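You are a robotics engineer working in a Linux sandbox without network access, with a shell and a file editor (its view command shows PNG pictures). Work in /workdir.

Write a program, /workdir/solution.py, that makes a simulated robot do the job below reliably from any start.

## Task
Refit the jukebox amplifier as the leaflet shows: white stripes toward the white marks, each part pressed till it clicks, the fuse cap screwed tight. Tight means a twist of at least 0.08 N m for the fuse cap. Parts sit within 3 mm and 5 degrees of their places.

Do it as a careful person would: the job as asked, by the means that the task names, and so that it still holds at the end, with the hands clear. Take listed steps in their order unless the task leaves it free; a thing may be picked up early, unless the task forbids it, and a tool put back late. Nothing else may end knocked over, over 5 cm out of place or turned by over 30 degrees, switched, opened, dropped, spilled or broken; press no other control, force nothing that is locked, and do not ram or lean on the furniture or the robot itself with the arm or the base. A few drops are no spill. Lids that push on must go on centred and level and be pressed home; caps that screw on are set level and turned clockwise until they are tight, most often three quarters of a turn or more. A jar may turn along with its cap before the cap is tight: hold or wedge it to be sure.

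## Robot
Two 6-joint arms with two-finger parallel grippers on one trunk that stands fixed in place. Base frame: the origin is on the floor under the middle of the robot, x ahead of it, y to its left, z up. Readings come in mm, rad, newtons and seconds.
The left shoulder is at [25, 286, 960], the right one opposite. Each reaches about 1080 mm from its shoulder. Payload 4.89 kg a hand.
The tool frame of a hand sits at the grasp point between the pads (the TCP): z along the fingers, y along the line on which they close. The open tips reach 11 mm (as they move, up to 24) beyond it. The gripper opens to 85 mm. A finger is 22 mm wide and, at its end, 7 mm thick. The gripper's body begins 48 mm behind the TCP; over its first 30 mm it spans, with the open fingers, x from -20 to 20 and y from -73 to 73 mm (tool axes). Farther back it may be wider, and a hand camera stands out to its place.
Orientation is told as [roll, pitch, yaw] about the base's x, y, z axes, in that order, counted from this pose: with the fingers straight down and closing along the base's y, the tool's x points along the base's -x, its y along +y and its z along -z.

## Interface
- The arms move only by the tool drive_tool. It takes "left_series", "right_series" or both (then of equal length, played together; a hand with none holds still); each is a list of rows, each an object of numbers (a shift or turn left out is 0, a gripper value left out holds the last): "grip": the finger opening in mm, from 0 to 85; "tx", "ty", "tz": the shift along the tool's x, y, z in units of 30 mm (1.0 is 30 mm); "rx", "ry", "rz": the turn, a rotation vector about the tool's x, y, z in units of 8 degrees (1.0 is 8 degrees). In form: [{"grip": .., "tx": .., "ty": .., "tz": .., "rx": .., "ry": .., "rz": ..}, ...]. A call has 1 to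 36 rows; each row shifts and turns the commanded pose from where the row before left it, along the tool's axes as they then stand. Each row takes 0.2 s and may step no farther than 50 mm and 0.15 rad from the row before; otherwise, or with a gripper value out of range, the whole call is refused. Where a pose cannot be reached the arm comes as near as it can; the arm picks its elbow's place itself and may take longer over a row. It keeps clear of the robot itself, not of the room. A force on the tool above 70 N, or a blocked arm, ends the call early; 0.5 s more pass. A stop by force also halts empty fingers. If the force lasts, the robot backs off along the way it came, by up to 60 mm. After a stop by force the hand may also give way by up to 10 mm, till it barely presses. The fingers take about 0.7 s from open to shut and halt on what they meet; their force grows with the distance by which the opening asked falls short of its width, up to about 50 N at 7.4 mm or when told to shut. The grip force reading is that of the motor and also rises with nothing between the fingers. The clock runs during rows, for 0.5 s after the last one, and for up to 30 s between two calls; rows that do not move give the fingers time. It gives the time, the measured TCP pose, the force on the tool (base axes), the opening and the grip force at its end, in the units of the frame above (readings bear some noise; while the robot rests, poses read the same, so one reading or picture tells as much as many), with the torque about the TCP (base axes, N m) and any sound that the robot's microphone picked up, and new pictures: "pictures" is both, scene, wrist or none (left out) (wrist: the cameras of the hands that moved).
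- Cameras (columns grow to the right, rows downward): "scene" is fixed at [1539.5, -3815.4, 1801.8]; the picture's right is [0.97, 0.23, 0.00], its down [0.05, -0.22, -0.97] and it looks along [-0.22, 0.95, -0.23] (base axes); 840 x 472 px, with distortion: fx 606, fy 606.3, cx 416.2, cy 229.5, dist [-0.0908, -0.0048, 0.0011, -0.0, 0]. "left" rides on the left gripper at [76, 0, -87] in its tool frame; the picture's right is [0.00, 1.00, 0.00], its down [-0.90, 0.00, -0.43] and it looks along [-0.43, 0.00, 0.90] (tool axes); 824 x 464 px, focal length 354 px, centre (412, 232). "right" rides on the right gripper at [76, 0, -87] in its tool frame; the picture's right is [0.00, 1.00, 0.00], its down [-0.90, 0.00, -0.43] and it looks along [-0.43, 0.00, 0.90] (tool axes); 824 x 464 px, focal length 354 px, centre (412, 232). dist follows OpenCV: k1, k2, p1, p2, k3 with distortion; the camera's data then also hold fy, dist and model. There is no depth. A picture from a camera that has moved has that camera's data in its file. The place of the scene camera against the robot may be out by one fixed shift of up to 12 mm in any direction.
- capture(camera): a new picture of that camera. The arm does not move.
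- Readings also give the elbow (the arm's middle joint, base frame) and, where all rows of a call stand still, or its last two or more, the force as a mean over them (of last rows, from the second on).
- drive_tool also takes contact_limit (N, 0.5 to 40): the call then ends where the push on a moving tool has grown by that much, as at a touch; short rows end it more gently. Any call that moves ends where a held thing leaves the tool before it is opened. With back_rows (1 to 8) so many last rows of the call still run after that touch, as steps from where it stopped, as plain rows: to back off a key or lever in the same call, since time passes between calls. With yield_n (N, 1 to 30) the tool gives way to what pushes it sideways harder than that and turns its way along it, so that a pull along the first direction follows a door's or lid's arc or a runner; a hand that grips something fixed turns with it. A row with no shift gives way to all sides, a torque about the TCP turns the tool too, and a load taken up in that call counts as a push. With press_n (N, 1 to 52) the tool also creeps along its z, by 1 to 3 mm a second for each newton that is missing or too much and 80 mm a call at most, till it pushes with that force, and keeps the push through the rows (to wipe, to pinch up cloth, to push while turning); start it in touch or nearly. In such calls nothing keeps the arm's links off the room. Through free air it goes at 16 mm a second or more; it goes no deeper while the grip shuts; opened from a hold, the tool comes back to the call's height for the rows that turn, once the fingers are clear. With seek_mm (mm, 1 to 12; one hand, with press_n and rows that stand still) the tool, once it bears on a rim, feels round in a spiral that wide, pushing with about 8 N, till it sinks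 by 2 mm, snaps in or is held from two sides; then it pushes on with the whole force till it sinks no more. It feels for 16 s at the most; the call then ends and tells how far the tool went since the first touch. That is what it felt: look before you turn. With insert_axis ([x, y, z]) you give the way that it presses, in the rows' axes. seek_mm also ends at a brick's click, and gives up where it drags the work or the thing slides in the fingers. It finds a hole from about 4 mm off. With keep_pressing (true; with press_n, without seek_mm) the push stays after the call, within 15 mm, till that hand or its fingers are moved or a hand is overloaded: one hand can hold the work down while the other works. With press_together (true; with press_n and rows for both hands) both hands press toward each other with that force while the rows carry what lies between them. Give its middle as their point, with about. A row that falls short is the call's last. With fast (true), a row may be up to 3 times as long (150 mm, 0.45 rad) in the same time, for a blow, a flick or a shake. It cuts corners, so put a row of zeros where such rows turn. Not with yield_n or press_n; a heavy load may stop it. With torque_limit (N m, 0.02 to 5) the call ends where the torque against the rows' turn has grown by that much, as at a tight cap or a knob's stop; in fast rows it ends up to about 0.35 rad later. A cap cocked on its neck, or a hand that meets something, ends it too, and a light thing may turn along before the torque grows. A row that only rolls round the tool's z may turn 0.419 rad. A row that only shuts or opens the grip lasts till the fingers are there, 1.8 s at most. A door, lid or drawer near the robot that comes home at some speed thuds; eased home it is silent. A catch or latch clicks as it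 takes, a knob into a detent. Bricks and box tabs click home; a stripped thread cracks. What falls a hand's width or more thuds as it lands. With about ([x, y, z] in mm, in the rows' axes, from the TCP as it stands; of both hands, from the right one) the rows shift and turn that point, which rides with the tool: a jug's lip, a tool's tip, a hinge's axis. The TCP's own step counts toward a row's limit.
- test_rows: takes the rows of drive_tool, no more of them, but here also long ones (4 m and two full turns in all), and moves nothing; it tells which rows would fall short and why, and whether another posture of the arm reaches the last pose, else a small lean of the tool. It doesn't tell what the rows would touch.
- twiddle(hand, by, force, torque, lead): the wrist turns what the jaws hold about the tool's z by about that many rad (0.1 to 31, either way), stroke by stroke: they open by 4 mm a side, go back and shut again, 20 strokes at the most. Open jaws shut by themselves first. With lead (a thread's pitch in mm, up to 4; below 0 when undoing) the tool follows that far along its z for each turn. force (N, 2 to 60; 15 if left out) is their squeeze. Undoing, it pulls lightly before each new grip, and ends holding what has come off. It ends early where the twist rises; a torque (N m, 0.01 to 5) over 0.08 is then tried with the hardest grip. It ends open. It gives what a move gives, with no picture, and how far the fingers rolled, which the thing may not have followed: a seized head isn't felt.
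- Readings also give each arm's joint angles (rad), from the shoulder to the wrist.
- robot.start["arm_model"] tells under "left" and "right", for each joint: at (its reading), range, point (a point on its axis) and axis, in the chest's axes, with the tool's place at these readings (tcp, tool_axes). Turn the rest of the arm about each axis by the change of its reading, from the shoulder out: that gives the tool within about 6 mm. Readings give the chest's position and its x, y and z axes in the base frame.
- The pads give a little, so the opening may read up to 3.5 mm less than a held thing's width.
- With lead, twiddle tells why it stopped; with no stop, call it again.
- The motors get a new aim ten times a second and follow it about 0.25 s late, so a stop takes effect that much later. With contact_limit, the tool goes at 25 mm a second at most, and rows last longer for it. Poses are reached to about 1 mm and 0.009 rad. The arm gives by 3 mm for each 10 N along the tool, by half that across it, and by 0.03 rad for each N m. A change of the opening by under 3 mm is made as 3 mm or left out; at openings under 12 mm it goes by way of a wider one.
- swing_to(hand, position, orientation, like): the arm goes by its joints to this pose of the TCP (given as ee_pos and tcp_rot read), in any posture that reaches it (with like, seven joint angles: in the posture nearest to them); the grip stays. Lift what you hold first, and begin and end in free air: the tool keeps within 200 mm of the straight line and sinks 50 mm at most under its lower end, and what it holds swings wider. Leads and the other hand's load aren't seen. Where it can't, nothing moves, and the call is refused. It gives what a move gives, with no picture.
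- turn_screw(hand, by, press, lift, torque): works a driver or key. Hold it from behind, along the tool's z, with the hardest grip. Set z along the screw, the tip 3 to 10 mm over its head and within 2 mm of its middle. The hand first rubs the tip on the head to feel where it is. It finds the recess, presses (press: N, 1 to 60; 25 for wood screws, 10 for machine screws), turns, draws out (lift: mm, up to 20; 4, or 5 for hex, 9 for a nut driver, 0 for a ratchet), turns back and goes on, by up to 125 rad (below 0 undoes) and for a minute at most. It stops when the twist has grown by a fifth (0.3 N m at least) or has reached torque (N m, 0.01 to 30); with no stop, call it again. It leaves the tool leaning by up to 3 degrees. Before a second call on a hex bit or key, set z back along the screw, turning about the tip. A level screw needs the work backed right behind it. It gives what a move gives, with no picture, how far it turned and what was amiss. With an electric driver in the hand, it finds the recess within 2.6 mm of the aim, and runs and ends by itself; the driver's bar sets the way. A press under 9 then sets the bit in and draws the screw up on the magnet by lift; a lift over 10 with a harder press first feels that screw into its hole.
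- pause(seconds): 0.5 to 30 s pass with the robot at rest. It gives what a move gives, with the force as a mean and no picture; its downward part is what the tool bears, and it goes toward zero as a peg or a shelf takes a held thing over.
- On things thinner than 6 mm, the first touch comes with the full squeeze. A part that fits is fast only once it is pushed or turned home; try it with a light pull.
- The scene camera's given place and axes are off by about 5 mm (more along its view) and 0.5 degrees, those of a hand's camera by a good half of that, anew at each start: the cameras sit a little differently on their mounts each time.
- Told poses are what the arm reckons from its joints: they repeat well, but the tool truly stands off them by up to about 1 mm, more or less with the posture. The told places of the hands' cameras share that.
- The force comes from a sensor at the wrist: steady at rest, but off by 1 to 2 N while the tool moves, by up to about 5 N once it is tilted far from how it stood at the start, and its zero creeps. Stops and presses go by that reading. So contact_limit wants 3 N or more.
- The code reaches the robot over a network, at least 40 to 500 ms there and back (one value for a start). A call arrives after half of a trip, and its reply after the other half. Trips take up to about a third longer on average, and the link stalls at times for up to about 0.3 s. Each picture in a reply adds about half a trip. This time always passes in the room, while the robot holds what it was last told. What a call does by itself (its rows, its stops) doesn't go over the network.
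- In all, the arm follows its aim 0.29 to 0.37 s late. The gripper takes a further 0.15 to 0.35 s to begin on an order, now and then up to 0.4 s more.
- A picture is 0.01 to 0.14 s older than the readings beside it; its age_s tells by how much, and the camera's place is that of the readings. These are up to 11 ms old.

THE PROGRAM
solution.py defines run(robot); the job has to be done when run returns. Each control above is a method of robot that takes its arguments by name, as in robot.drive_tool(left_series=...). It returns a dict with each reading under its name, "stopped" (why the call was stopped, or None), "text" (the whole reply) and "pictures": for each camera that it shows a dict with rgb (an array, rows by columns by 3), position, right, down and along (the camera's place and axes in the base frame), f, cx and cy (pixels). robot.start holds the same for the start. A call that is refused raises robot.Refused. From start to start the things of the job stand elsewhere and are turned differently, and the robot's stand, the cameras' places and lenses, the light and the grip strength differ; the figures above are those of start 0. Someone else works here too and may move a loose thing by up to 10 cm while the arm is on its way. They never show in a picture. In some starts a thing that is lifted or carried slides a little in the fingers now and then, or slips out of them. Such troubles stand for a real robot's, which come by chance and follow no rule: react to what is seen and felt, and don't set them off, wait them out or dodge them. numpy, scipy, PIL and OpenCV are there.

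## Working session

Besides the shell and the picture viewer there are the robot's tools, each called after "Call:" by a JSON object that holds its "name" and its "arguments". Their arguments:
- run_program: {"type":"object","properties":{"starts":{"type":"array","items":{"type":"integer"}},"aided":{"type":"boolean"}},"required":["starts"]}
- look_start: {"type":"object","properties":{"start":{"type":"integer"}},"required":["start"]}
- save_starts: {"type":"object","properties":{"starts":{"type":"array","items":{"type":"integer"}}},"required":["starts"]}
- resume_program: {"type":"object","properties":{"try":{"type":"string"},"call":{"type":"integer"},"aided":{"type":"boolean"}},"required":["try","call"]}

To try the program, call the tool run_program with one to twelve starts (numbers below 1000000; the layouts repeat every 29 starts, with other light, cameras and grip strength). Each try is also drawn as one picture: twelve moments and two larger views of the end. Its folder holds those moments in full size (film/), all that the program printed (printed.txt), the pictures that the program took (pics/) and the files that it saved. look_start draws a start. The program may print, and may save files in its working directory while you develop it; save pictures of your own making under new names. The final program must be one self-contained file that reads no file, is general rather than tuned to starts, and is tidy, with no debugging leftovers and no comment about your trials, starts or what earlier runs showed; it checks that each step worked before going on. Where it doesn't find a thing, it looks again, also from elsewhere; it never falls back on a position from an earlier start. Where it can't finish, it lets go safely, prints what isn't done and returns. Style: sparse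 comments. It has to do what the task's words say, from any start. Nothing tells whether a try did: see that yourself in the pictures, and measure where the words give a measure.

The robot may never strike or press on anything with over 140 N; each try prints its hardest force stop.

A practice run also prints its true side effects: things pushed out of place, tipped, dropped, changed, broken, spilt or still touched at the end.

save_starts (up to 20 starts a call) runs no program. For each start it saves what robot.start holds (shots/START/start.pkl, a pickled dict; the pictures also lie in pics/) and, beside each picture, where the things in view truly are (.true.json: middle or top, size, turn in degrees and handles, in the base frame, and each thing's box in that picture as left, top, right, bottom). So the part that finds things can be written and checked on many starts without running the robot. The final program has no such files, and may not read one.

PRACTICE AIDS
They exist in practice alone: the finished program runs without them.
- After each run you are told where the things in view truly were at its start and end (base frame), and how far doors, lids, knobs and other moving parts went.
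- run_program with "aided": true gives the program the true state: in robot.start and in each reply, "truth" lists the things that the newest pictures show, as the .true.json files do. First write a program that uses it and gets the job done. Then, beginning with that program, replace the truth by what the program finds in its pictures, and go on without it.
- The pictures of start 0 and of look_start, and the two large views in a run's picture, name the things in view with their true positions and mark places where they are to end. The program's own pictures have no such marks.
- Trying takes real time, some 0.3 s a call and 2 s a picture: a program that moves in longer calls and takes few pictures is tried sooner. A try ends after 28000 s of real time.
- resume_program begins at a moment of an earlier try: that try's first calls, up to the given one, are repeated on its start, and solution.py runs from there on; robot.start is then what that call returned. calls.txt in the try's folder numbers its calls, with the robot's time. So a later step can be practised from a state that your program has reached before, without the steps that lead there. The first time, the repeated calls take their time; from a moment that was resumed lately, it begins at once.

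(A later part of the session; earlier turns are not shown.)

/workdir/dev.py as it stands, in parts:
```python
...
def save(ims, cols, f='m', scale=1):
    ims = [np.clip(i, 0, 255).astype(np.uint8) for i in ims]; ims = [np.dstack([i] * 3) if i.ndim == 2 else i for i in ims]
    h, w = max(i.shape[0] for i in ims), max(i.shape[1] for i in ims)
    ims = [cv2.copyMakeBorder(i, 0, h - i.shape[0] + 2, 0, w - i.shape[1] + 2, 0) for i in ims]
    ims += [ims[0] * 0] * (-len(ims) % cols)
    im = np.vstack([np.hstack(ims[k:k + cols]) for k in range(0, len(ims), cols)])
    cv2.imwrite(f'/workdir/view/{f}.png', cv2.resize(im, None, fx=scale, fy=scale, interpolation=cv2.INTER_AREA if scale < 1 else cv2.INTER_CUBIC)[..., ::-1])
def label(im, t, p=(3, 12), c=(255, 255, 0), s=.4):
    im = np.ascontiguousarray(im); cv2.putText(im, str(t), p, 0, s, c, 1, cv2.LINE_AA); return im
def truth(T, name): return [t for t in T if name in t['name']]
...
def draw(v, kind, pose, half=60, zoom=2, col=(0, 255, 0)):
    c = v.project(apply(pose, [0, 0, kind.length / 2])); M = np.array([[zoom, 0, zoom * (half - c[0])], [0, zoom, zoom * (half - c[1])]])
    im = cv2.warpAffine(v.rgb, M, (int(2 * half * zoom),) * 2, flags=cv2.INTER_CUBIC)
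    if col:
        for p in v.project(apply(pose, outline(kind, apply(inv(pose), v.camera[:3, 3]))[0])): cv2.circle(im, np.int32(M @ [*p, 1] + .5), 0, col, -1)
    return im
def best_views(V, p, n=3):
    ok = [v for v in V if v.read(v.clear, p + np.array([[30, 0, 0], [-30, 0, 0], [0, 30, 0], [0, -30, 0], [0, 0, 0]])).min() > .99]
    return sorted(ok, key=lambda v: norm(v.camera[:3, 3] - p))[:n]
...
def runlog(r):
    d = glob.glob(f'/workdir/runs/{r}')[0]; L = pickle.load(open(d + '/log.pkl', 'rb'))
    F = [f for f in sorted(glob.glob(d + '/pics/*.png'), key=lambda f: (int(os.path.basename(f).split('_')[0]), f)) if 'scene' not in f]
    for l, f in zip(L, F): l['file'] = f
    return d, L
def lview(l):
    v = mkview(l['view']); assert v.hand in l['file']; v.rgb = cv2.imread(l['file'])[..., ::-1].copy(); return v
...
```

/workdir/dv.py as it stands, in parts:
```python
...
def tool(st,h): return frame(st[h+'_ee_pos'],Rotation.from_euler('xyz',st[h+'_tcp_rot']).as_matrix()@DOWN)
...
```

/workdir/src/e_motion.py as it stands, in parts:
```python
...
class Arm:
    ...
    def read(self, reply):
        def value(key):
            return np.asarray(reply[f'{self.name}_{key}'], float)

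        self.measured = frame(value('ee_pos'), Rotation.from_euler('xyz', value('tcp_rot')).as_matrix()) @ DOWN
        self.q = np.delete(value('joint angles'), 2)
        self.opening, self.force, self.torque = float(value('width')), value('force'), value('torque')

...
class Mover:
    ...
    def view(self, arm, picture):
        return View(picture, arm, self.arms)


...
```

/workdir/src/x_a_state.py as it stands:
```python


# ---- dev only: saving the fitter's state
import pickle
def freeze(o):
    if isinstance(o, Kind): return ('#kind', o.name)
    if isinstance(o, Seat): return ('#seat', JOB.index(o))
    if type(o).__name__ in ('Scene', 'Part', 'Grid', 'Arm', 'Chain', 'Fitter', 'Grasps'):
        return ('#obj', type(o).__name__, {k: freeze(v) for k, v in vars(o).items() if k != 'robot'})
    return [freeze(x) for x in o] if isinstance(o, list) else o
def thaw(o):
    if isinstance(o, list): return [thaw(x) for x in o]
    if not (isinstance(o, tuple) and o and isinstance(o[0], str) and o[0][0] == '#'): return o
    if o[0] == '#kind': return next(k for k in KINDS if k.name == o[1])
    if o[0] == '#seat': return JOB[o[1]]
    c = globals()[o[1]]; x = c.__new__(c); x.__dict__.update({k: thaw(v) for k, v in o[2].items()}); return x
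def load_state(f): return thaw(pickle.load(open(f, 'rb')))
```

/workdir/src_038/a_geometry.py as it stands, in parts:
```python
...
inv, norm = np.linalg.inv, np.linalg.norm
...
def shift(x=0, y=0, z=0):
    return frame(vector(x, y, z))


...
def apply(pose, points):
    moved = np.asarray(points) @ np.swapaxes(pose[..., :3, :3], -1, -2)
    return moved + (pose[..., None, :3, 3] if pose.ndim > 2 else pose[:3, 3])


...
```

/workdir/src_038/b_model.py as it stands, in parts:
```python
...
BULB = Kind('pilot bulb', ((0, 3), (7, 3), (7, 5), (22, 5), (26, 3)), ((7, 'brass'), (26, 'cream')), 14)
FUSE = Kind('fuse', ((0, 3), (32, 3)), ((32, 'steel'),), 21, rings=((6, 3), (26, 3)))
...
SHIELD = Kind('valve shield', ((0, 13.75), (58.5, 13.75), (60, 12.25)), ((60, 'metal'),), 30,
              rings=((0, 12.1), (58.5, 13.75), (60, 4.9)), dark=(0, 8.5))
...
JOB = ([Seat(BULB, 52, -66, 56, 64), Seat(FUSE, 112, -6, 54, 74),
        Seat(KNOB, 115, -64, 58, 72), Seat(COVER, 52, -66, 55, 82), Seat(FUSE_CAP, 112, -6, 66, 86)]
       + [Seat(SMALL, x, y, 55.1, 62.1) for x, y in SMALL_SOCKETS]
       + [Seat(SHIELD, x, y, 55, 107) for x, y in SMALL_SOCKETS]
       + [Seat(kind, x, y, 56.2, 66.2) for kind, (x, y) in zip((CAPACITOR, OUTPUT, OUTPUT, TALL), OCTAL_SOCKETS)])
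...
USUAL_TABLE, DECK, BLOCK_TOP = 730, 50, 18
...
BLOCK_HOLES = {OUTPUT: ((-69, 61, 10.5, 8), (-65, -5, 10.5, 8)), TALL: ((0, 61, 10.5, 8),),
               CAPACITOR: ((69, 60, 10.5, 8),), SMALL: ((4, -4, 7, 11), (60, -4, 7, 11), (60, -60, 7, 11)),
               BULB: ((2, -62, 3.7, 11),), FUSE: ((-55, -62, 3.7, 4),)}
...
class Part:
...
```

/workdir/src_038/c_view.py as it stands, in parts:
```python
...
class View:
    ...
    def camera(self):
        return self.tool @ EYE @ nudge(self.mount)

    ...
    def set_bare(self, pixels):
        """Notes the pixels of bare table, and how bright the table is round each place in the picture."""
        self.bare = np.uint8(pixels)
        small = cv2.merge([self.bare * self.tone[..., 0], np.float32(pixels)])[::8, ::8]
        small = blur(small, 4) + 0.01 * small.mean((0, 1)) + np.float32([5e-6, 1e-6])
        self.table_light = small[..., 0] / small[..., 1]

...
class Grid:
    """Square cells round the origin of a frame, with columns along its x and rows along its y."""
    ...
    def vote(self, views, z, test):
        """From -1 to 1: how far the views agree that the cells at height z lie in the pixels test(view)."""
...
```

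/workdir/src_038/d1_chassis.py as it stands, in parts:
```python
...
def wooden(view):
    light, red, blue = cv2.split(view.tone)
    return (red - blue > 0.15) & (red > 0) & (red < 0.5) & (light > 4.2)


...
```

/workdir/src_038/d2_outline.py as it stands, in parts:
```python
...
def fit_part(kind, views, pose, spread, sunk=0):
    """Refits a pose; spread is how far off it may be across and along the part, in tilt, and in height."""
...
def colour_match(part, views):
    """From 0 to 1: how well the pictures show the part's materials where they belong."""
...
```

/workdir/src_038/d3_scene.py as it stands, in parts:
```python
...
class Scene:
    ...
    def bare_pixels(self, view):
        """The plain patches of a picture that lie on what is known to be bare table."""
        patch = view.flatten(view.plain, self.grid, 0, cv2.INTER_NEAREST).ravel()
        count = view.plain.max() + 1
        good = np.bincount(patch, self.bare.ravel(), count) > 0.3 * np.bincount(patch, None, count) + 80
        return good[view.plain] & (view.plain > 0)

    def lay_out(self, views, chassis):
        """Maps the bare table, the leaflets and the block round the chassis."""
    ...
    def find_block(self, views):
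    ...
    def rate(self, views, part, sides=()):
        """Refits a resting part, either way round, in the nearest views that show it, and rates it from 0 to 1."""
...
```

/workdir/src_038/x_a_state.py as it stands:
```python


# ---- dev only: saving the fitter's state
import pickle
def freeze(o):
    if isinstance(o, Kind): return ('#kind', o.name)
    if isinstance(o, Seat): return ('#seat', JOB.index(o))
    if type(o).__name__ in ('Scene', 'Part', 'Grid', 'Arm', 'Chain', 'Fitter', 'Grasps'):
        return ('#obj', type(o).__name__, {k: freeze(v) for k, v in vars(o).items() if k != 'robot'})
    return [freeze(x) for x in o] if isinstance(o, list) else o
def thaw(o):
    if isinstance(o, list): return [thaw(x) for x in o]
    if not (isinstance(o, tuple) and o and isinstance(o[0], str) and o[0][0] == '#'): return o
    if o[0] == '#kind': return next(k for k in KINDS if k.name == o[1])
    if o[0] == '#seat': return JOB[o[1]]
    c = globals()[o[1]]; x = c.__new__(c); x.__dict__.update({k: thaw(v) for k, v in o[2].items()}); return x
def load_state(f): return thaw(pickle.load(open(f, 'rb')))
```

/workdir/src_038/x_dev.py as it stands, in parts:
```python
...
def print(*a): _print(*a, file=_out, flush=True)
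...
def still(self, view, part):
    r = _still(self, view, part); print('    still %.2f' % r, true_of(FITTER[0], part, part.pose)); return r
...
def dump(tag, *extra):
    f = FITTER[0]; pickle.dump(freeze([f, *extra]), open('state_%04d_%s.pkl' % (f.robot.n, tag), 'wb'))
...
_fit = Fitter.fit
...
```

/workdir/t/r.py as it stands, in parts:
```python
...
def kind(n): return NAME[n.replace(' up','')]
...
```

```bash
cd /workdir && sed -n 137,162p runs/039_start45/trace.txt | cut -c1-150; echo; sed -n 15,32p runs/039_start56/trace.txt | cut -c1-150; echo; sed -n 134,158p runs/039_start56/trace.txt | cut -c1-150; echo; sed -n 1,40p runs/039_start60/trace.txt | cut -c1-150; sed -n 86,92p runs/039_start51/trace.txt | cut -c1-150
```

```text
fit #419-460 11s ===== valve shield
 locate #461-465 1s 0.54 err [-0.8  0.1  0.8] tilt 90/90 yaw 68/152.0
 plan_pick #466-465 23s c 0.2 right p105 s18 w28 play 16
    still 0.00 err [-0.8  0.1  0.8] tilt 90/90 yaw 68/152.0
 locate #469-473 1s 0.52 err [-0.6  0.   0.4] tilt 90/90 yaw 69/152.0
 plan_pick #474-473 21s c 0.2 right p105 s18 w28 play 16
    still 0.00 err [-0.6  0.   0.4] tilt 90/90 yaw 69/152.0
 locate #477-481 1s 0.51 err [-0.4  0.1 -0. ] tilt 90/90 yaw 70/152.0
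 plan_pick #482-481 21s c 0.2 right p105 s18 w28 play 16
    still 0.00 err [-0.4  0.1 -0. ] tilt 90/90 yaw 70/152.0
 locate #485-489 1s 0.54 err [-0.5 -0.   0.3] tilt 89/90 yaw 66/152.0
 plan_pick #490-489 22s c 0.2 right p105 s18 w28 play 16
    still 0.00 err [-0.5 -0.   0.3] tilt 89/90 yaw 66/152.0
 locate #493-497 1s 0.55 err [-0.5 -0.1  0.4] tilt 89/90 yaw 66/152.0
 plan_pick #498-497 22s c 0.2 right p105 s18 w28 play 16
    still 0.00 err [-0.5 -0.1  0.4] tilt 89/90 yaw 66/152.0
valve shield: it cannot be picked up
 take_stock #502-517 17s table 730.4, 6 parts []
 locate #518-521 1s 0.57 err [-0.4 -0.1  0.5] tilt 89/90 yaw 62/152.0
 plan_pick #522-521 21s c 0.2 right p105 s18 w28 play 16
    still 0.00 err [-0.4 -0.1  0.5] tilt 89/90 yaw 62/152.0
 locate #525-529 1s 0.54 err [-0.6  0.2  0.5] tilt 89/90 yaw 62/152.0
 plan_pick #530-529 21s c 0.2 right p105 s18 w28 play 16
    still 0.00 err [-0.6  0.2  0.5] tilt 89/90 yaw 62/152.0
 locate #533-537 1s 0.54 err [-0.8  0.3  0.6] tilt 89/90 yaw 62/152.0
 plan_pick #538-537 21s c 0.2 right p105 s18 w28 play 16

 push #78-84 0s z 0.1 F [ 0.6 -0.1  9.5]
fit #43-86 3s ===== pilot bulb
fuse: none is in sight
 take_stock #88-109 24s table 730.3, 14 parts [('valve shield', 5), ('valve shield', 5), ('valve shield', 5), ('fuse', 243)]
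 locate #110-113 0s 0.34 err [ 214.1 -262.7   -8.6] tilt 90/0 yaw 135/-166.0
 plan_pick #114-113 1s c 9.9 right p90 s16 w32 play 8
    still 0.43 err [ 214.1 -262.7   -8.6] tilt 90/0 yaw 135/-166.0
fuse: the fingers missed it
 take_stock #122-137 25s table 730.3, 14 parts [('valve shield', 7), ('valve shield', 6), ('fuse', 285)]
fuse: it is not where it was seen
 take_stock #143-163 22s table 730.3, 14 parts []
 locate #164-167 0s 0.54 err [ 0.2  0.7 -0. ] tilt 0/0 yaw -45/-45.0
 plan_pick #168-167 0s c 0.4 right p0 s22 w6 play 16
    still 0.51 err [ 0.2  0.7 -0. ] tilt 0/0 yaw -45/-45.0
 hold #172-172 0s right w 6.4 foot [ 0.   0.  46.4] axis [ -0.   -0.  -57.3]
    fit_held 0.90 moved [-0.3  0.  -0.3] err [ 0.1 -0.  -0.2] tilt 44/44 yaw 172/172.0
 inspect #174-184 1s right w 6.4 foot [-0.1  0.  46.1] axis [ -0.5   0.  -57.3]
    sockets [-0.3  0.5] err [0.4 0.3 0.3] tilt 0/1 yaw -144/-145.0

fit #459-501 5s ===== small valve
 locate #502-506 1s 0.55 err [-0.   0.2  0. ] tilt 90/90 yaw -44/-132.0
 plan_pick #507-506 17s c 0.7 right p105 s18 w28 play 16
    still 0.00 err [-0.   0.2  0. ] tilt 90/90 yaw -44/-132.0
 locate #510-514 1s 0.56 err [ 0.   0.2 -0.1] tilt 89/90 yaw -43/-132.0
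 plan_pick #515-514 16s c 0.6 right p105 s18 w28 play 16
    still 0.00 err [ 0.   0.2 -0.1] tilt 89/90 yaw -43/-132.0
 locate #518-522 1s 0.57 err [ 0.1 -0.1  0. ] tilt 89/90 yaw -43/-132.0
 plan_pick #523-522 17s c 0.6 right p105 s18 w28 play 16
    still 0.00 err [ 0.1 -0.1  0. ] tilt 89/90 yaw -43/-132.0
 locate #526-530 1s 0.58 err [0.1 0.1 0.1] tilt 89/90 yaw -43/-132.0
 plan_pick #531-530 18s c 0.6 right p105 s18 w28 play 16
    still 0.00 err [0.1 0.1 0.1] tilt 89/90 yaw -43/-132.0
 locate #534-538 1s 0.59 err [0.1 0.3 0.3] tilt 89/90 yaw -43/-132.0
 plan_pick #539-538 17s c 0.6 right p105 s18 w28 play 16
    still 0.00 err [0.1 0.3 0.3] tilt 89/90 yaw -43/-132.0
valve shield: it cannot be picked up
 take_stock #543-565 17s table 730.3, 7 parts [('valve shield', 6), ('valve shield', 6)]
 locate #566-569 1s 0.57 err [-0.1  0.1  0. ] tilt 89/90 yaw -44/-132.0
 plan_pick #570-569 17s c 0.6 right p105 s18 w28 play 16
    still 0.47 err [-0.1  0.1  0. ] tilt 89/90 yaw -44/-132.0
 hold #574-574 0s right w 28.4 foot [-16.7  -0.   15.8] axis [55.4  0.  14.8]
    fit_held 0.67 moved [ 0.3 -0.1  0.2] err [ 0.1 -0.3  0.2] tilt 47/47 yaw -36/-147.0
  hold #586-586 0s left w 27.2 foot [-0.1  0.  55.1] axis [ -0.1  -0.  -57.3]
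 hand_over #576-588 1s 

find_chassis #1-44 29s table 731.0, 15 parts []
 locate #45-49 1s 0.67 err [ 0.  -0.5 -0.6] tilt 92/90 yaw 118/119.0
 plan_pick #50-49 1s 
   #53 l {'contact_limit': 3} z 760.8 F [-0.9, 0.5, 1.2] w 0.0   stopped in row 20 (left hand): the force on the tool changed by as much as was asked;
 drag #50-57 0s 
 take_stock #58-80 22s table 731.0, 15 parts [('valve shield', 9)]
 locate #81-85 1s 0.75 err [ 0.3 -0.7 -0.3] tilt 92/90 yaw 126/-143.0
 plan_pick #86-85 1s 
   #88 l {'contact_limit': 3} z 762.4 F [-0.1, 0.3, 0.0] w 0.0    the force on the tool changed by as much as 
 drag #86-92 0s 
 take_stock #93-112 22s table 731.0, 15 parts []
 locate #113-120 1s 0.69 err [ 0.2 -1.2  0. ] tilt 93/90 yaw 126/-143.0
 plan_pick #121-120 2s 
   #123 l {'contact_limit': 3} z 763.3 F [-0.2, 0.4, 0.7] w 0.0    the force on the tool changed by as much as 
 drag #121-127 0s 
 take_stock #128-145 24s table 731.0, 15 parts []
 locate #146-150 1s 0.63 err [ 0.4 -0.2 -0.7] tilt 92/90 yaw 126/37.0
 plan_pick #151-150 1s 
   #153 l {'contact_limit': 3} z 762.5 F [0.3, -0.4, 1.0] w 0.0    the force on the tool changed by as much as 
 drag #151-157 0s 
 take_stock #158-181 23s table 731.0, 15 parts []
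 locate #182-189 1s 0.71 err [-0.2 -0.2 -0.4] tilt 94/90 yaw 127/-143.0
 plan_pick #190-189 1s 
   #192 l {'contact_limit': 3} z 763.5 F [0.1, -0.6, 0.9] w 0.0    the force on the tool changed by as much as 
 drag #190-196 0s 
 take_stock #197-219 22s table 731.0, 15 parts []
pilot bulb: it cannot be picked up
 take_stock #221-235 23s table 731.0, 15 parts [('valve shield', 7)]
 locate #236-240 1s 0.70 err [ 0.3 -0.1 -0.8] tilt 91/90 yaw 127/37.0
 plan_pick #241-240 1s 
   #243 l {'contact_limit': 3} z 763.2 F [0.4, -0.6, 1.1] w 0.0    the force on the tool changed by as much as 
 drag #241-247 0s 
 take_stock #248-264 21s table 731.0, 15 parts []
 locate #265-269 1s 0.71 err [-0.   0.  -0.1] tilt 92/90 yaw 126/37.0
 plan_pick #270-269 2s 
   #272 l {'contact_limit': 3} z 763.3 F [0.0, -0.2, 0.9] w 0.0    the force on the tool changed by as much as 
 drag #270-276 0s 
 take_stock #277-300 24s table 731.0, 15 parts []
 locate #301-308 1s 0.70 err [ 0.2 -1.1 -0.5] tilt 92/90 yaw 127/37.0
 plan_pick #309-308 2s 
 locate #294-298 1s 0.45 err [-1.   0.3 -0.7] tilt 85/90 yaw 134/-46.0
 plan_pick #299-298 8s c 2.8 right p90 s14 w21 play 16
    still 0.00 err [-78.  -56.7  -0.7] tilt 85/90 yaw 134/66.0
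small valve: it is not where it was seen
 take_stock #311-326 20s table 730.0, 9 parts []
 locate #327-330 1s 0.56 err [-0.5 -0.7 -0. ] tilt 90/90 yaw -122/-50.0
 plan_pick #331-330 2s c 1.4 right p105 s14 w21 play 16
```

```bash
cd /workdir && cat > t/q5.py <<'E'
from dev import *
ims=[]
for r,ns in (('039_start45',(468,476)),('039_start56',(509,517))):
    d,L=runlog(r); S=load_state(sorted(glob.glob(d+'/state_*_fit.pkl'))[8])[0].scene
    for i,l in enumerate(L):
        if l['n'] in ns:
            v=lview(l); k,p,s=min([p for p in l['parts'] if p[0]=='valve shield'],key=lambda p:norm(p[1][:3,3]-v.tool[:3,3])); part=Part(SHIELD,p)
            pose,e=fit_part(SHIELD,[v],p,(2,.03,.3)); print(l['n'],l['tag'],e,apply(inv(p),Part(SHIELD,pose).centre)-[0,0,30])
            im=draw(v,SHIELD,p,150,1.3); ims.append(im); ims.append(draw(v,SHIELD,pose,150,1.3,(255,0,0)))
save(ims,4,scale=.75)
E
./py t/q5.py
```

```text
468 ('fit',) 0.47088286900921533 [ 0.03  4.06 -0.11]
476 ('fit',) 0.47668495996089005 [ 0.02  3.76 -0.37]
509 ('fit',) 0.6191026653641029 [-0.05 -3.96  0.04]
517 ('fit',) 0.6136307463761812 [ 0.   -3.95 -0.01]
```

View /workdir/view/m.png

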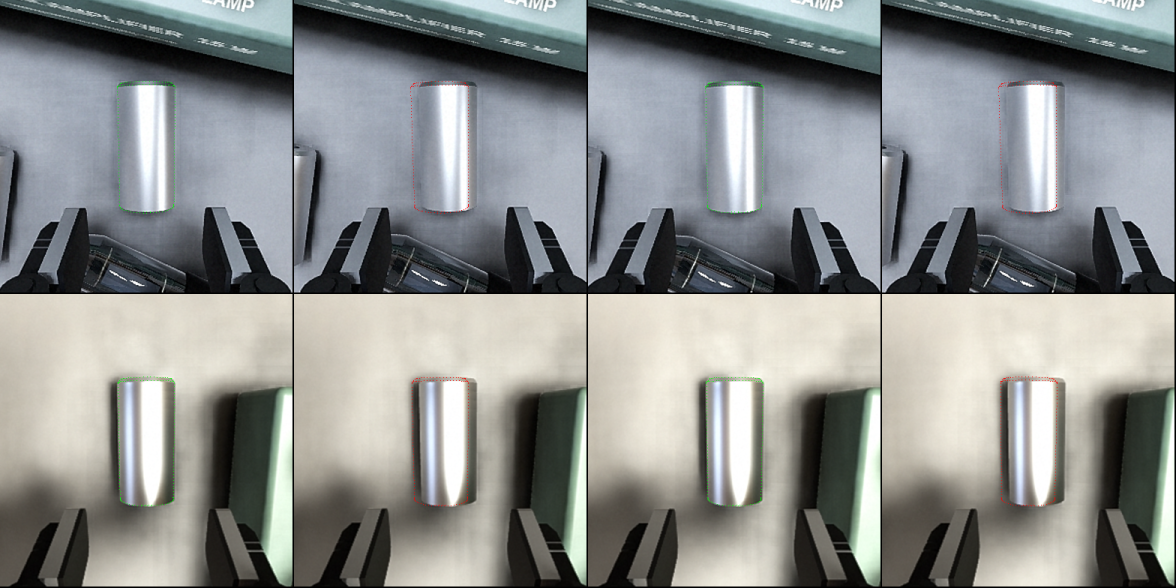

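```bash
cd /workdir && cat > t/q6.py <<'E'
from dev import *
R=[]
for d in sorted(glob.glob('runs/03[89]*')):
    d,L=runlog(os.path.basename(d)); st=sorted(glob.glob(d+'/state_*_fit.pkl'))
    for i,l in enumerate(L):
        if l['tag']==('fit',) and l['seat']<len(st):
            S=load_state(st[l['seat']])[0].scene; v=lview(l); kind=JOB[l['seat']].kind
            k,p,s=min([p for p in l['parts'] if p[0]==kind.name],key=lambda p:norm(Part(kind,p[1]).centre-apply(v.tool,[0,0,55]))); part=Part(kind,p,s)
            v.set_bare(S.bare_pixels(v)); T=truth(l['truth'],k); off=min([norm(t['centre']-part.centre) for t in T] or [99]); out=[]
            for sp in (2,1,.6):
                pose,e=fit_part(kind,[v],p,(sp,.015*sp,.3),s); th=Part(kind,pose); out+=[e*(0.7 if s else colour_match(th,[v])**.5),norm(th.centre-part.centre)]
            R.append((d[-11:],l['n'],k,off,*out))
pickle.dump(R,open('data/still.pkl','wb'))
for r in R:
    if r[3]>3 or r[5]>3 or r[6]<.36 or r[7]>2.5: print(*r[:3],np.array(r[3:]))
print(len(R))
E
./py t/q6.py
```

```text
038_start28 418 valve shield [0.63 0.47 3.87 0.44 0.58 0.44 0.51]
038_start28 426 valve shield [0.48 0.42 3.26 0.44 0.49 0.43 0.44]
038_start28 471 valve shield [2.28 0.54 2.64 0.32 0.81 0.31 0.31]
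/038_start3 447 valve shield [0.68 0.46 3.48 0.51 0.41 0.57 0.34]
038_start38 442 valve shield [0.64 0.47 3.51 0.41 0.68 0.41 0.63]
038_start38 450 valve shield [0.39 0.5  3.31 0.44 0.25 0.43 0.1 ]
038_start39 567 valve shield [1.19 0.36 3.78 0.39 0.75 0.4  0.73]
038_start39 575 valve shield [1.54 0.33 4.18 0.33 1.22 0.28 0.59]
038_start39 590 valve shield [1.69 0.41 3.23 0.45 1.07 0.38 0.8 ]
039_start45 468 valve shield [1.16 0.46 4.06 0.49 0.29 0.51 0.31]
039_start45 476 valve shield [0.71 0.47 3.78 0.48 0.18 0.47 0.2 ]
039_start45 484 valve shield [0.44 0.46 4.1  0.47 0.31 0.42 0.29]
039_start45 492 valve shield [0.55 0.47 4.36 0.49 0.26 0.46 0.09]
039_start45 500 valve shield [0.71 0.47 4.09 0.45 0.48 0.45 0.31]
039_start45 524 valve shield [0.66 0.47 4.38 0.46 0.26 0.44 0.2 ]
039_start45 532 valve shield [0.79 0.43 4.13 0.47 0.19 0.46 0.11]
039_start45 540 valve shield [1.02 0.47 4.14 0.47 0.27 0.45 0.25]
039_start45 601 valve shield [1.37 0.43 3.15 0.48 0.67 0.47 0.54]
039_start46 334 small valve [1.71 0.47 1.4  0.34 1.04 0.41 0.27]
039_start46 475 valve shield [0.95 0.4  3.59 0.49 0.27 0.55 0.36]
039_start46 483 valve shield [1.01 0.42 3.7  0.54 0.28 0.5  0.23]
039_start46 491 valve shield [0.89 0.38 3.79 0.52 0.25 0.52 0.26]
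039_start46 499 valve shield [0.9  0.42 4.09 0.53 0.56 0.55 0.54]
039_start46 507 valve shield [0.93 0.41 3.34 0.55 0.35 0.55 0.33]
039_start50 298 small valve [2.55 0.39 1.78 0.33 0.42 0.36 0.38]
039_start51 304 small valve [96.46  0.    1.67  0.    0.54  0.    0.28]
039_start51 466 valve shield [0.62 0.6  3.17 0.64 0.33 0.66 0.24]
039_start56 116 fuse [338.95   0.43   1.75   0.42   1.52   0.38   1.15]
039_start56 509 valve shield [0.23 0.52 3.96 0.6  0.38 0.63 0.23]
039_start56 517 valve shield [0.2  0.53 3.95 0.54 0.41 0.63 0.34]
039_start56 525 valve shield [0.15 0.55 3.77 0.64 0.37 0.63 0.34]
039_start56 533 valve shield [0.18 0.53 4.04 0.66 0.21 0.59 0.05]
039_start56 541 valve shield [0.45 0.51 4.25 0.57 0.44 0.65 0.45]
039_start56 572 valve shield [0.14 0.47 3.49 0.61 0.36 0.61 0.34]
039_start60 771 valve shield [1.37 0.35 3.44 0.4  0.73 0.38 0.58]
039_start60 818 valve shield [1.26 0.46 3.93 0.63 0.67 0.63 0.66]
039_start60 826 valve shield [1.07 0.47 3.95 0.54 0.9  0.6  0.93]
039_start60 834 valve shield [0.6  0.47 3.85 0.59 0.84 0.58 0.84]
039_start60 842 valve shield [0.93 0.47 3.41 0.48 1.09 0.48 0.88]
039_start62 358 fuse cap [18.85  0.09  1.47  0.09  1.3   0.05  0.23]
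039_start62 366 fuse cap [18.96  0.18  3.21  0.09  0.79  0.09  0.78]
039_start62 374 fuse cap [18.74  0.13  2.89  0.04  0.09  0.04  0.06]
039_start62 382 fuse cap [18.67  0.16  2.84  0.07  1.3   0.05  0.08]
039_start62 454 fuse cap [17.49  0.13  0.53  0.12  0.21  0.12  0.1 ]
039_start62 462 fuse cap [18.06  0.13  2.23  0.04  0.31  0.04  0.03]
039_start62 470 fuse cap [18.15  0.13  1.77  0.07  0.31  0.07  0.1 ]
039_start62 478 fuse cap [18.08  0.15  2.21  0.13  1.85  0.04  0.3 ]
307
```

```bash
cd /workdir && cat > t/q7.py <<'E'
from dev import *
ims=[]
d,L=runlog('039_start60')
for l in L:
    if l['tag'][-1:]==('locate',) and l['n']<420 and l['seat']==0:
        T=truth(l['truth'],'bulb'); v=lview(l); print(l['n'],[(t['centre'],t['yaw']) for t in T])
        if len(ims)<2 or l['n']>300 and len(ims)<4: ims.append(label(draw(v,BULB,shift(*T[0]['centre'])@shift(z=-14),200,.9,None),l['n']))
d,L=runlog('039_start56'); S=load_state(sorted(glob.glob(d+'/state_*_fit.pkl'))[1])[0].scene
print(S.block[:3,3] if S.block is not None else None,BLOCK_HOLES[FUSE])
P=np.array([757,-301,750.])
for lo,hi in ((0,22),(88,109),(122,137),(143,163)):
    V=[lview(l) for l in L if lo<=l['n']<=hi and l['tag'][-1] in('take_stock','find_chassis')]
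    for v in V: v.mount=lview(L[-1] if L[-1]['view']['hand']==v.hand else [l for l in L if l['view']['hand']==v.hand][-1]).mount
    S.lay_out(V,S.chassis); x,y,_,z=BLOCK_HOLES[FUSE][0]; p=Part(FUSE,S.block@shift(x,y,z),BLOCK_TOP-z); c=p.centre; p0=p.pose
    print(c,'%.2f'%S.rate(V,p),p.centre,[round(norm(v.camera[:3,3]-P)) for v in best_views(V,P)])
    ims.append(draw(best_views(V,P)[0],FUSE,p0,45,4))
save(ims,4,scale=.8)
E
./py t/q7.py; sed -n 40,60p runs/039_start60/trace.txt | cut -c1-120
```

```text
47 [([969.0, 23.0, 735.0], 119.0)]
49 [([969.0, 23.0, 735.0], 119.0)]
83 [([947.0, 38.0, 735.0], -143.0)]
85 [([947.0, 38.0, 735.0], -143.0)]
118 [([933.0, 53.0, 735.0], -143.0)]
120 [([933.0, 53.0, 735.0], -143.0)]
148 [([928.0, 48.0, 735.0], 37.0)]
150 [([928.0, 48.0, 735.0], 37.0)]
187 [([932.0, 51.0, 735.0], -143.0)]
189 [([932.0, 51.0, 735.0], -143.0)]
238 [([927.0, 47.0, 735.0], 37.0)]
240 [([927.0, 47.0, 735.0], 37.0)]
267 [([922.0, 43.0, 735.0], 37.0)]
269 [([922.0, 43.0, 735.0], 37.0)]
303 [([918.0, 41.0, 735.0], 37.0)]
308 [([918.0, 41.0, 735.0], 37.0)]
347 [([912.0, 36.0, 735.0], -143.0)]
349 [([912.0, 36.0, 735.0], -143.0)]
None ((-55, -62, 3.7, 4),)
 plan_pick #309-308 2s 
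   #311 l {'contact_limit': 3} z 763.8 F [0.5, 1.0, 1.4] w 0.0    the force on the tool changed by as much as 
 drag #309-315 0s 
 take_stock #316-341 24s table 731.0, 15 parts []
 locate #342-349 1s 0.78 err [-0.3 -0.6 -0.2] tilt 93/90 yaw 126/-143.0
 plan_pick #350-349 1s c 6.0 left p90 s-0 w10 play 5
    still 0.70 err [-0.3 -0.6 -0.2] tilt 93/90 yaw 126/-143.0
 hold #354-354 0s left w 10.3 foot [-0.2  0.  22.3] axis [57.3 -0.   0.1]
    fit_held 0.00 moved [0. 0. 0.] err [-0.4 -0.1  0.4] tilt 59/56 yaw -153/120.0
  hold #365-365 0s right w 10.3 foot [ 0.3 -0.  40.9] axis [  0.1   0.  -57.3]
 hand_over #356-367 1s 
    fit_held 0.63 moved [-1.  -0.2 -0.5] err [ 0.1 -0.   0.5] tilt 61/62 yaw -16/-143.0
 inspect #368-379 1s right w 10.3 foot [-0.4 -0.2 40.4] axis [ -1.4   0.2 -57.3]
    sockets [0.2 0.4] err [-0.4  0.5  0.8] tilt 0/1 yaw -99/150.0
   #384 r {'contact_limit': 3.5} z 829.1 F [-0.1, 0.6, 1.0] w 10.3    the force on the tool changed by as much as 
 lower #380-384 0s z 1.7 F [-0.1  0.6  1. ]
   #387 r {} z 827.6 F [-7.9, -5.0, 25.5] w 10.3 snap  None
 push #385-390 0s z 0.2 F [0.  0.3 6.3]
fit #45-392 228s ===== pilot bulb
 locate #393-397 0s 0.46 err [0.7 0.6 0.3] tilt 0/0 yaw -44/-45.0
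 plan_pick #398-397 0s c 2.2 right p8 s24 w6 play 16Traceback (most recent call last):
  File "/workdir/t/q7.py", line 12, in <module>
    V=[lview(l) for l in L if lo<=l['n']<=hi and l['tag'][-1] in('take_stock','find_chassis')]
                                                 ~~~~~~~~^^^^
IndexError: tuple index out of range
```

View /workdir/view/m.png

```text
The path /workdir/view/m.png does not exist. Please provide a valid path.
```

```bash
cd /workdir && cat > t/q7.py <<'E'
from dev import *
ims=[]
d,L=runlog('039_start60')
for l in L:
    if l['tag'][-1:]==('locate',) and l['n'] in(47,49,120,240):
        T=truth(l['truth'],'bulb'); v=lview(l)
        ims.append(label(draw(v,BULB,shift(*T[0]['centre'])@shift(z=-14),200,.9,None),l['n']))
d,L=runlog('039_start56'); S=load_state(sorted(glob.glob(d+'/state_*_fit.pkl'))[1])[0].scene
P=np.array([757,-301,750.])
_peak=Grid.peak
for lo,hi in ((0,22),(88,109),(122,137),(143,163)):
    V=[lview(l) for l in L if lo<=l['n']<=hi]
    for v in V: v.mount=[l for l in L if l['view']['hand']==v.hand][-1]['view']['mount']
    def peak(s,m,y):
        r=_peak(s,m,y); print('   peak',r[0][:3,3],'%.2f'%r[1]); return r
    Grid.peak=peak
    S.lay_out(V,S.chassis)
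    b=best_views(V,P)[0]
    ims.append(np.dstack([(S.grid.vote(V,BLOCK_TOP,wooden)[20:380,250:610]+1)*127]*3))
    if lo==0: print(b.cast); keep=[cv2.resize(b.rgb,None,fx=.6,fy=.6)[:,60:420],cv2.resize(np.uint8(wooden(b))*255,None,fx=.6,fy=.6)[:,60:420]]; print(b.read(b.tone,P+np.array([[30,0,-2],[60,20,-2],[80,30,-2],[90,-10,-2]])))
save(ims+keep,4,scale=.8)
E
./py t/q7.py
```

```text
   peak [886.58 137.78 730.31] 9040.00
   peak [1359.7  -385.4   730.31] 7746.00
   peak [ 839.57 -296.99  730.31] 0.47
   peak [ 840.28 -297.69  730.31] 0.47
[ 0.    0.02 -0.06]
[[ 5.49 -0.02 -0.23]
 [ 5.39  0.07 -0.35]
 [ 5.39  0.07 -0.35]
 [ 5.49 -0.02 -0.21]]
   peak [1362.49 -382.53  730.31] 7599.00
   peak [896.64 125.17 730.31] 6827.00
   peak [ 850.98 -305.34  730.31] 0.40
   peak [ 850.98 -305.34  730.31] 0.43
   peak [883.79 134.92 730.31] 8544.00
   peak [1359.7  -385.4   730.31] 7494.00
   peak [491.33 422.89 730.31] 0.40
   peak [491.35 421.47 730.31] 0.31
   peak [886.62 134.95 730.31] 7746.00
   peak [1362.53 -385.36  730.31] 7290.00
   peak [ 839.57 -296.99  730.31] 0.60
   peak [ 839.57 -296.99  730.31] 0.60
```

View /workdir/view/m.png

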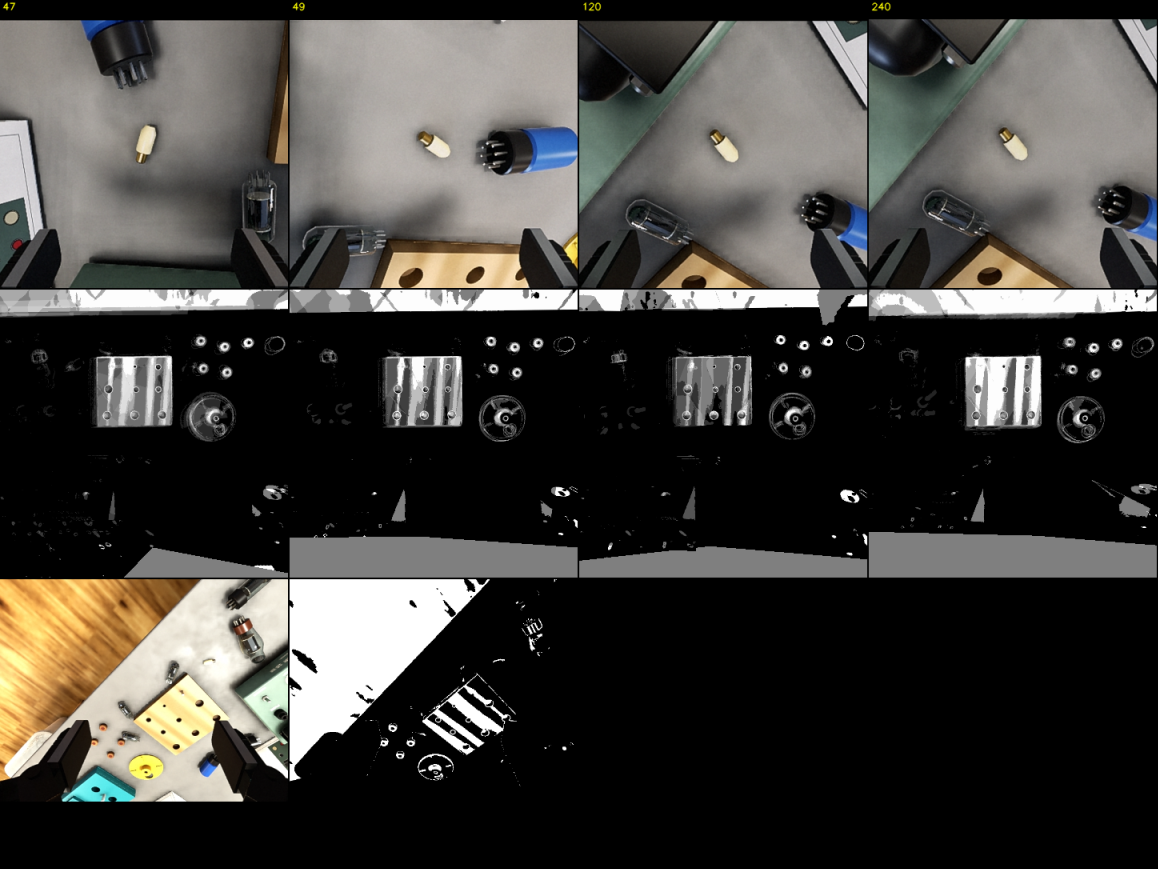

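```bash
cd /workdir && grep -h "^ locate" runs/03[3489]*/trace.txt | sort -k4,4n | head -30 | cut -c1-90; cat > t/q8.py <<'E'
from dev import *
import dev
def w2(view):
    light, red, blue = cv2.split(view.tone)
    return (red - blue > 0.13) & (red > -0.06) & (red < 0.5) & (light > 4.2)
w1=dev.wooden
for d in sorted(glob.glob('runs/03[3489]*')):
    d,L=runlog(os.path.basename(d)); S=load_state(sorted(glob.glob(d+'/state_*_fit.pkl'))[0])[0].scene
    G=[l for l in L if l['seat']==0 and l['tag'] in((),('find_chassis',))][:-10]; V=[lview(l) for l in G]
    for v in V: v.mount=[l for l in L if l['view']['hand']==v.hand][-1]['view']['mount']
    T=[t for l in G for t in truth(l['truth'],'cartridge')][0]; out=[]
    for w in (w1,w2):
        dev.wooden=w; M=[]
        _peak=Grid.peak
        def peak(s,m,y): r=_peak(s,m,y); M.append(r); return r
        Grid.peak=peak; S.find_block(V); Grid.peak=_peak
        x,y,_,z=BLOCK_HOLES[FUSE][0]; out+=[M[-1][1],norm((apply(M[-1][0],[x,y,0])-T['centre'])[:2])]
    print(d[-11:],np.array(out))
E
./py t/q8.py
```

```text
 locate #348-355 0s 0.32 err [  4.3  -8.9 -16. ] tilt 0/0 yaw -47/39.0
 locate #447-451 0s 0.32 err [  3.2  -7.4 -15.5] tilt 0/0 yaw -47/39.0
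 locate #120-125 1s 0.33 err [0.  0.3 1.1] tilt 93/90 yaw -104/168.0
 locate #158-162 1s 0.33 err [0.5 0.8 0.1] tilt 93/90 yaw -104/168.0
 locate #480-484 1s 0.33 err [-0.8 -1.9  0.7] tilt 90/90 yaw -105/162.0
 locate #110-113 0s 0.34 err [ 214.1 -262.7   -8.6] tilt 90/0 yaw 135/-166.0
 locate #359-363 0s 0.34 err [  5.1  -9.  -15.9] tilt 0/0 yaw -47/39.0
 locate #367-371 0s 0.34 err [  5.   -9.1 -15.6] tilt 0/0 yaw -47/39.0
 locate #455-459 0s 0.35 err [  4.8  -8.6 -15.1] tilt 1/0 yaw -47/39.0
 locate #575-582 1s 0.35 err [ 420.4 -346.8  -71.5] tilt 87/0 yaw -137/24.0
 locate #90-94 0s 0.35 err [-1.3 -1.4 -0.9] tilt 0/0 yaw -46/-45.0
 locate #375-379 0s 0.36 err [  5.   -9.  -15.6] tilt 0/0 yaw -47/39.0
 locate #471-475 0s 0.36 err [  4.8  -8.5 -15.2] tilt 1/0 yaw -47/39.0
 locate #603-611 1s 0.36 err [ 418.2 -349.2  -70.5] tilt 104/0 yaw 48/24.0
 locate #142-146 0s 0.37 err [-0.3 -2.3 -2.2] tilt 1/0 yaw -90/-90.0
 locate #785-792 1s 0.37 err [-1.2 -7.5 -0.8] tilt 92/91 yaw -99/170.0
 locate #189-193 1s 0.38 err [0.2 0.7 0.1] tilt 94/90 yaw -102/168.0
 locate #375-378 1s 0.38 err [-0.2 -2.2 -1.2] tilt 86/90 yaw -89/-178.0
 locate #463-467 0s 0.38 err [  4.7  -8.6 -15.3] tilt 1/0 yaw -47/39.0
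 locate #100-104 0s 0.39 err [ 0.  -2.2 -2.2] tilt 1/0 yaw -89/-90.0
 locate #351-358 1s 0.39 err [-0.3  0.7 -0.1] tilt 90/90 yaw 135/-47.0
 locate #256-261 1s 0.40 err [2.1 0.4 3.6] tilt 91/90 yaw 48/-95.0
 locate #305-312 1s 0.40 err [-1.  -1.9 -0.1] tilt 89/90 yaw -73/111.0
 locate #335-341 1s 0.40 err [-1.8  0.4 -1.1] tilt 92/90 yaw -76/-163.0
 locate #447-454 1s 0.40 err [-0.2 -1.3 -2.3] tilt 86/90 yaw 40/-142.0
 locate #104-108 0s 0.41 err [0.2 2.2 1.5] tilt 1/0 yaw -90/-90.0
 locate #244-247 1s 0.41 err [ 0.3  0.2 -0.9] tilt 90/90 yaw -33/178.0
 locate #261-264 1s 0.41 err [-0.3 -1.5 -1. ] tilt 86/90 yaw 39/-142.0
 locate #410-417 1s 0.41 err [0.1 0.1 1. ] tilt 93/90 yaw -26/67.0
 locate #86-93 0s 0.41 err [ 0.1 -0.2  0.4] tilt 0/0 yaw -45/-45.0
/033_start1 [0.76 2.69 0.79 2.69]
033_start11 [0.76 2.28 0.75 2.28]
033_start15 [0.82 0.5  0.81 1.3 ]
033_start19 [0.78 0.55 0.77 0.55]
033_start25 [0.84 0.32 0.83 0.32]
/033_start5 [0.79 1.42 0.79 1.42]
/033_start6 [0.61 0.54 0.72 0.54]
/033_start8 [0.86 0.22 0.85 0.22]
034_start11 [0.75 2.21 0.74 2.21]
034_start14 [0.77 0.16 0.77 0.16]
034_start15 [0.81 0.46 0.81 0.46]
034_start20 [0.77 1.53 0.77 1.53]
034_start24 [0.75 0.96 0.76 0.96]
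034_start28 [0.78 0.79 0.78 0.79]
/034_start3 [0.74 0.91 0.75 0.91]
/034_start7 [0.62 1.12 0.65 1.12]
038_start14 [0.78 0.23 0.77 0.23]
038_start24 [0.75 0.82 0.76 0.49]
038_start28 [0.78 0.18 0.78 0.18]
/038_start3 [0.74 1.14 0.74 1.14]
038_start38 [0.88 0.87 0.87 0.87]
038_start39 [0.78 1.6  0.78 1.6 ]
038_start41 [0.81 0.82 0.8  0.82]
038_start42 [0.79 1.11 0.79 1.11]
038_start52 [0.81 0.89 0.8  0.89]
039_start45 [0.82 1.19 0.82 1.19]
039_start46 [0.78 1.87 0.79 1.01]
039_start47 [0.78 1.85 0.78 1.85]
039_start50 [0.8  2.88 0.8  2.13]
039_start51 [0.8  1.48 0.81 1.48]
039_start55 [0.75 1.45 0.75 1.45]
039_start56 [0.44 2.65 0.62 1.95]
039_start58 [0.83 1.51 0.82 1.51]
039_start60 [0.78 2.23 0.77 2.23]
039_start62 [0.73 1.5  0.73 1.5 ]
```

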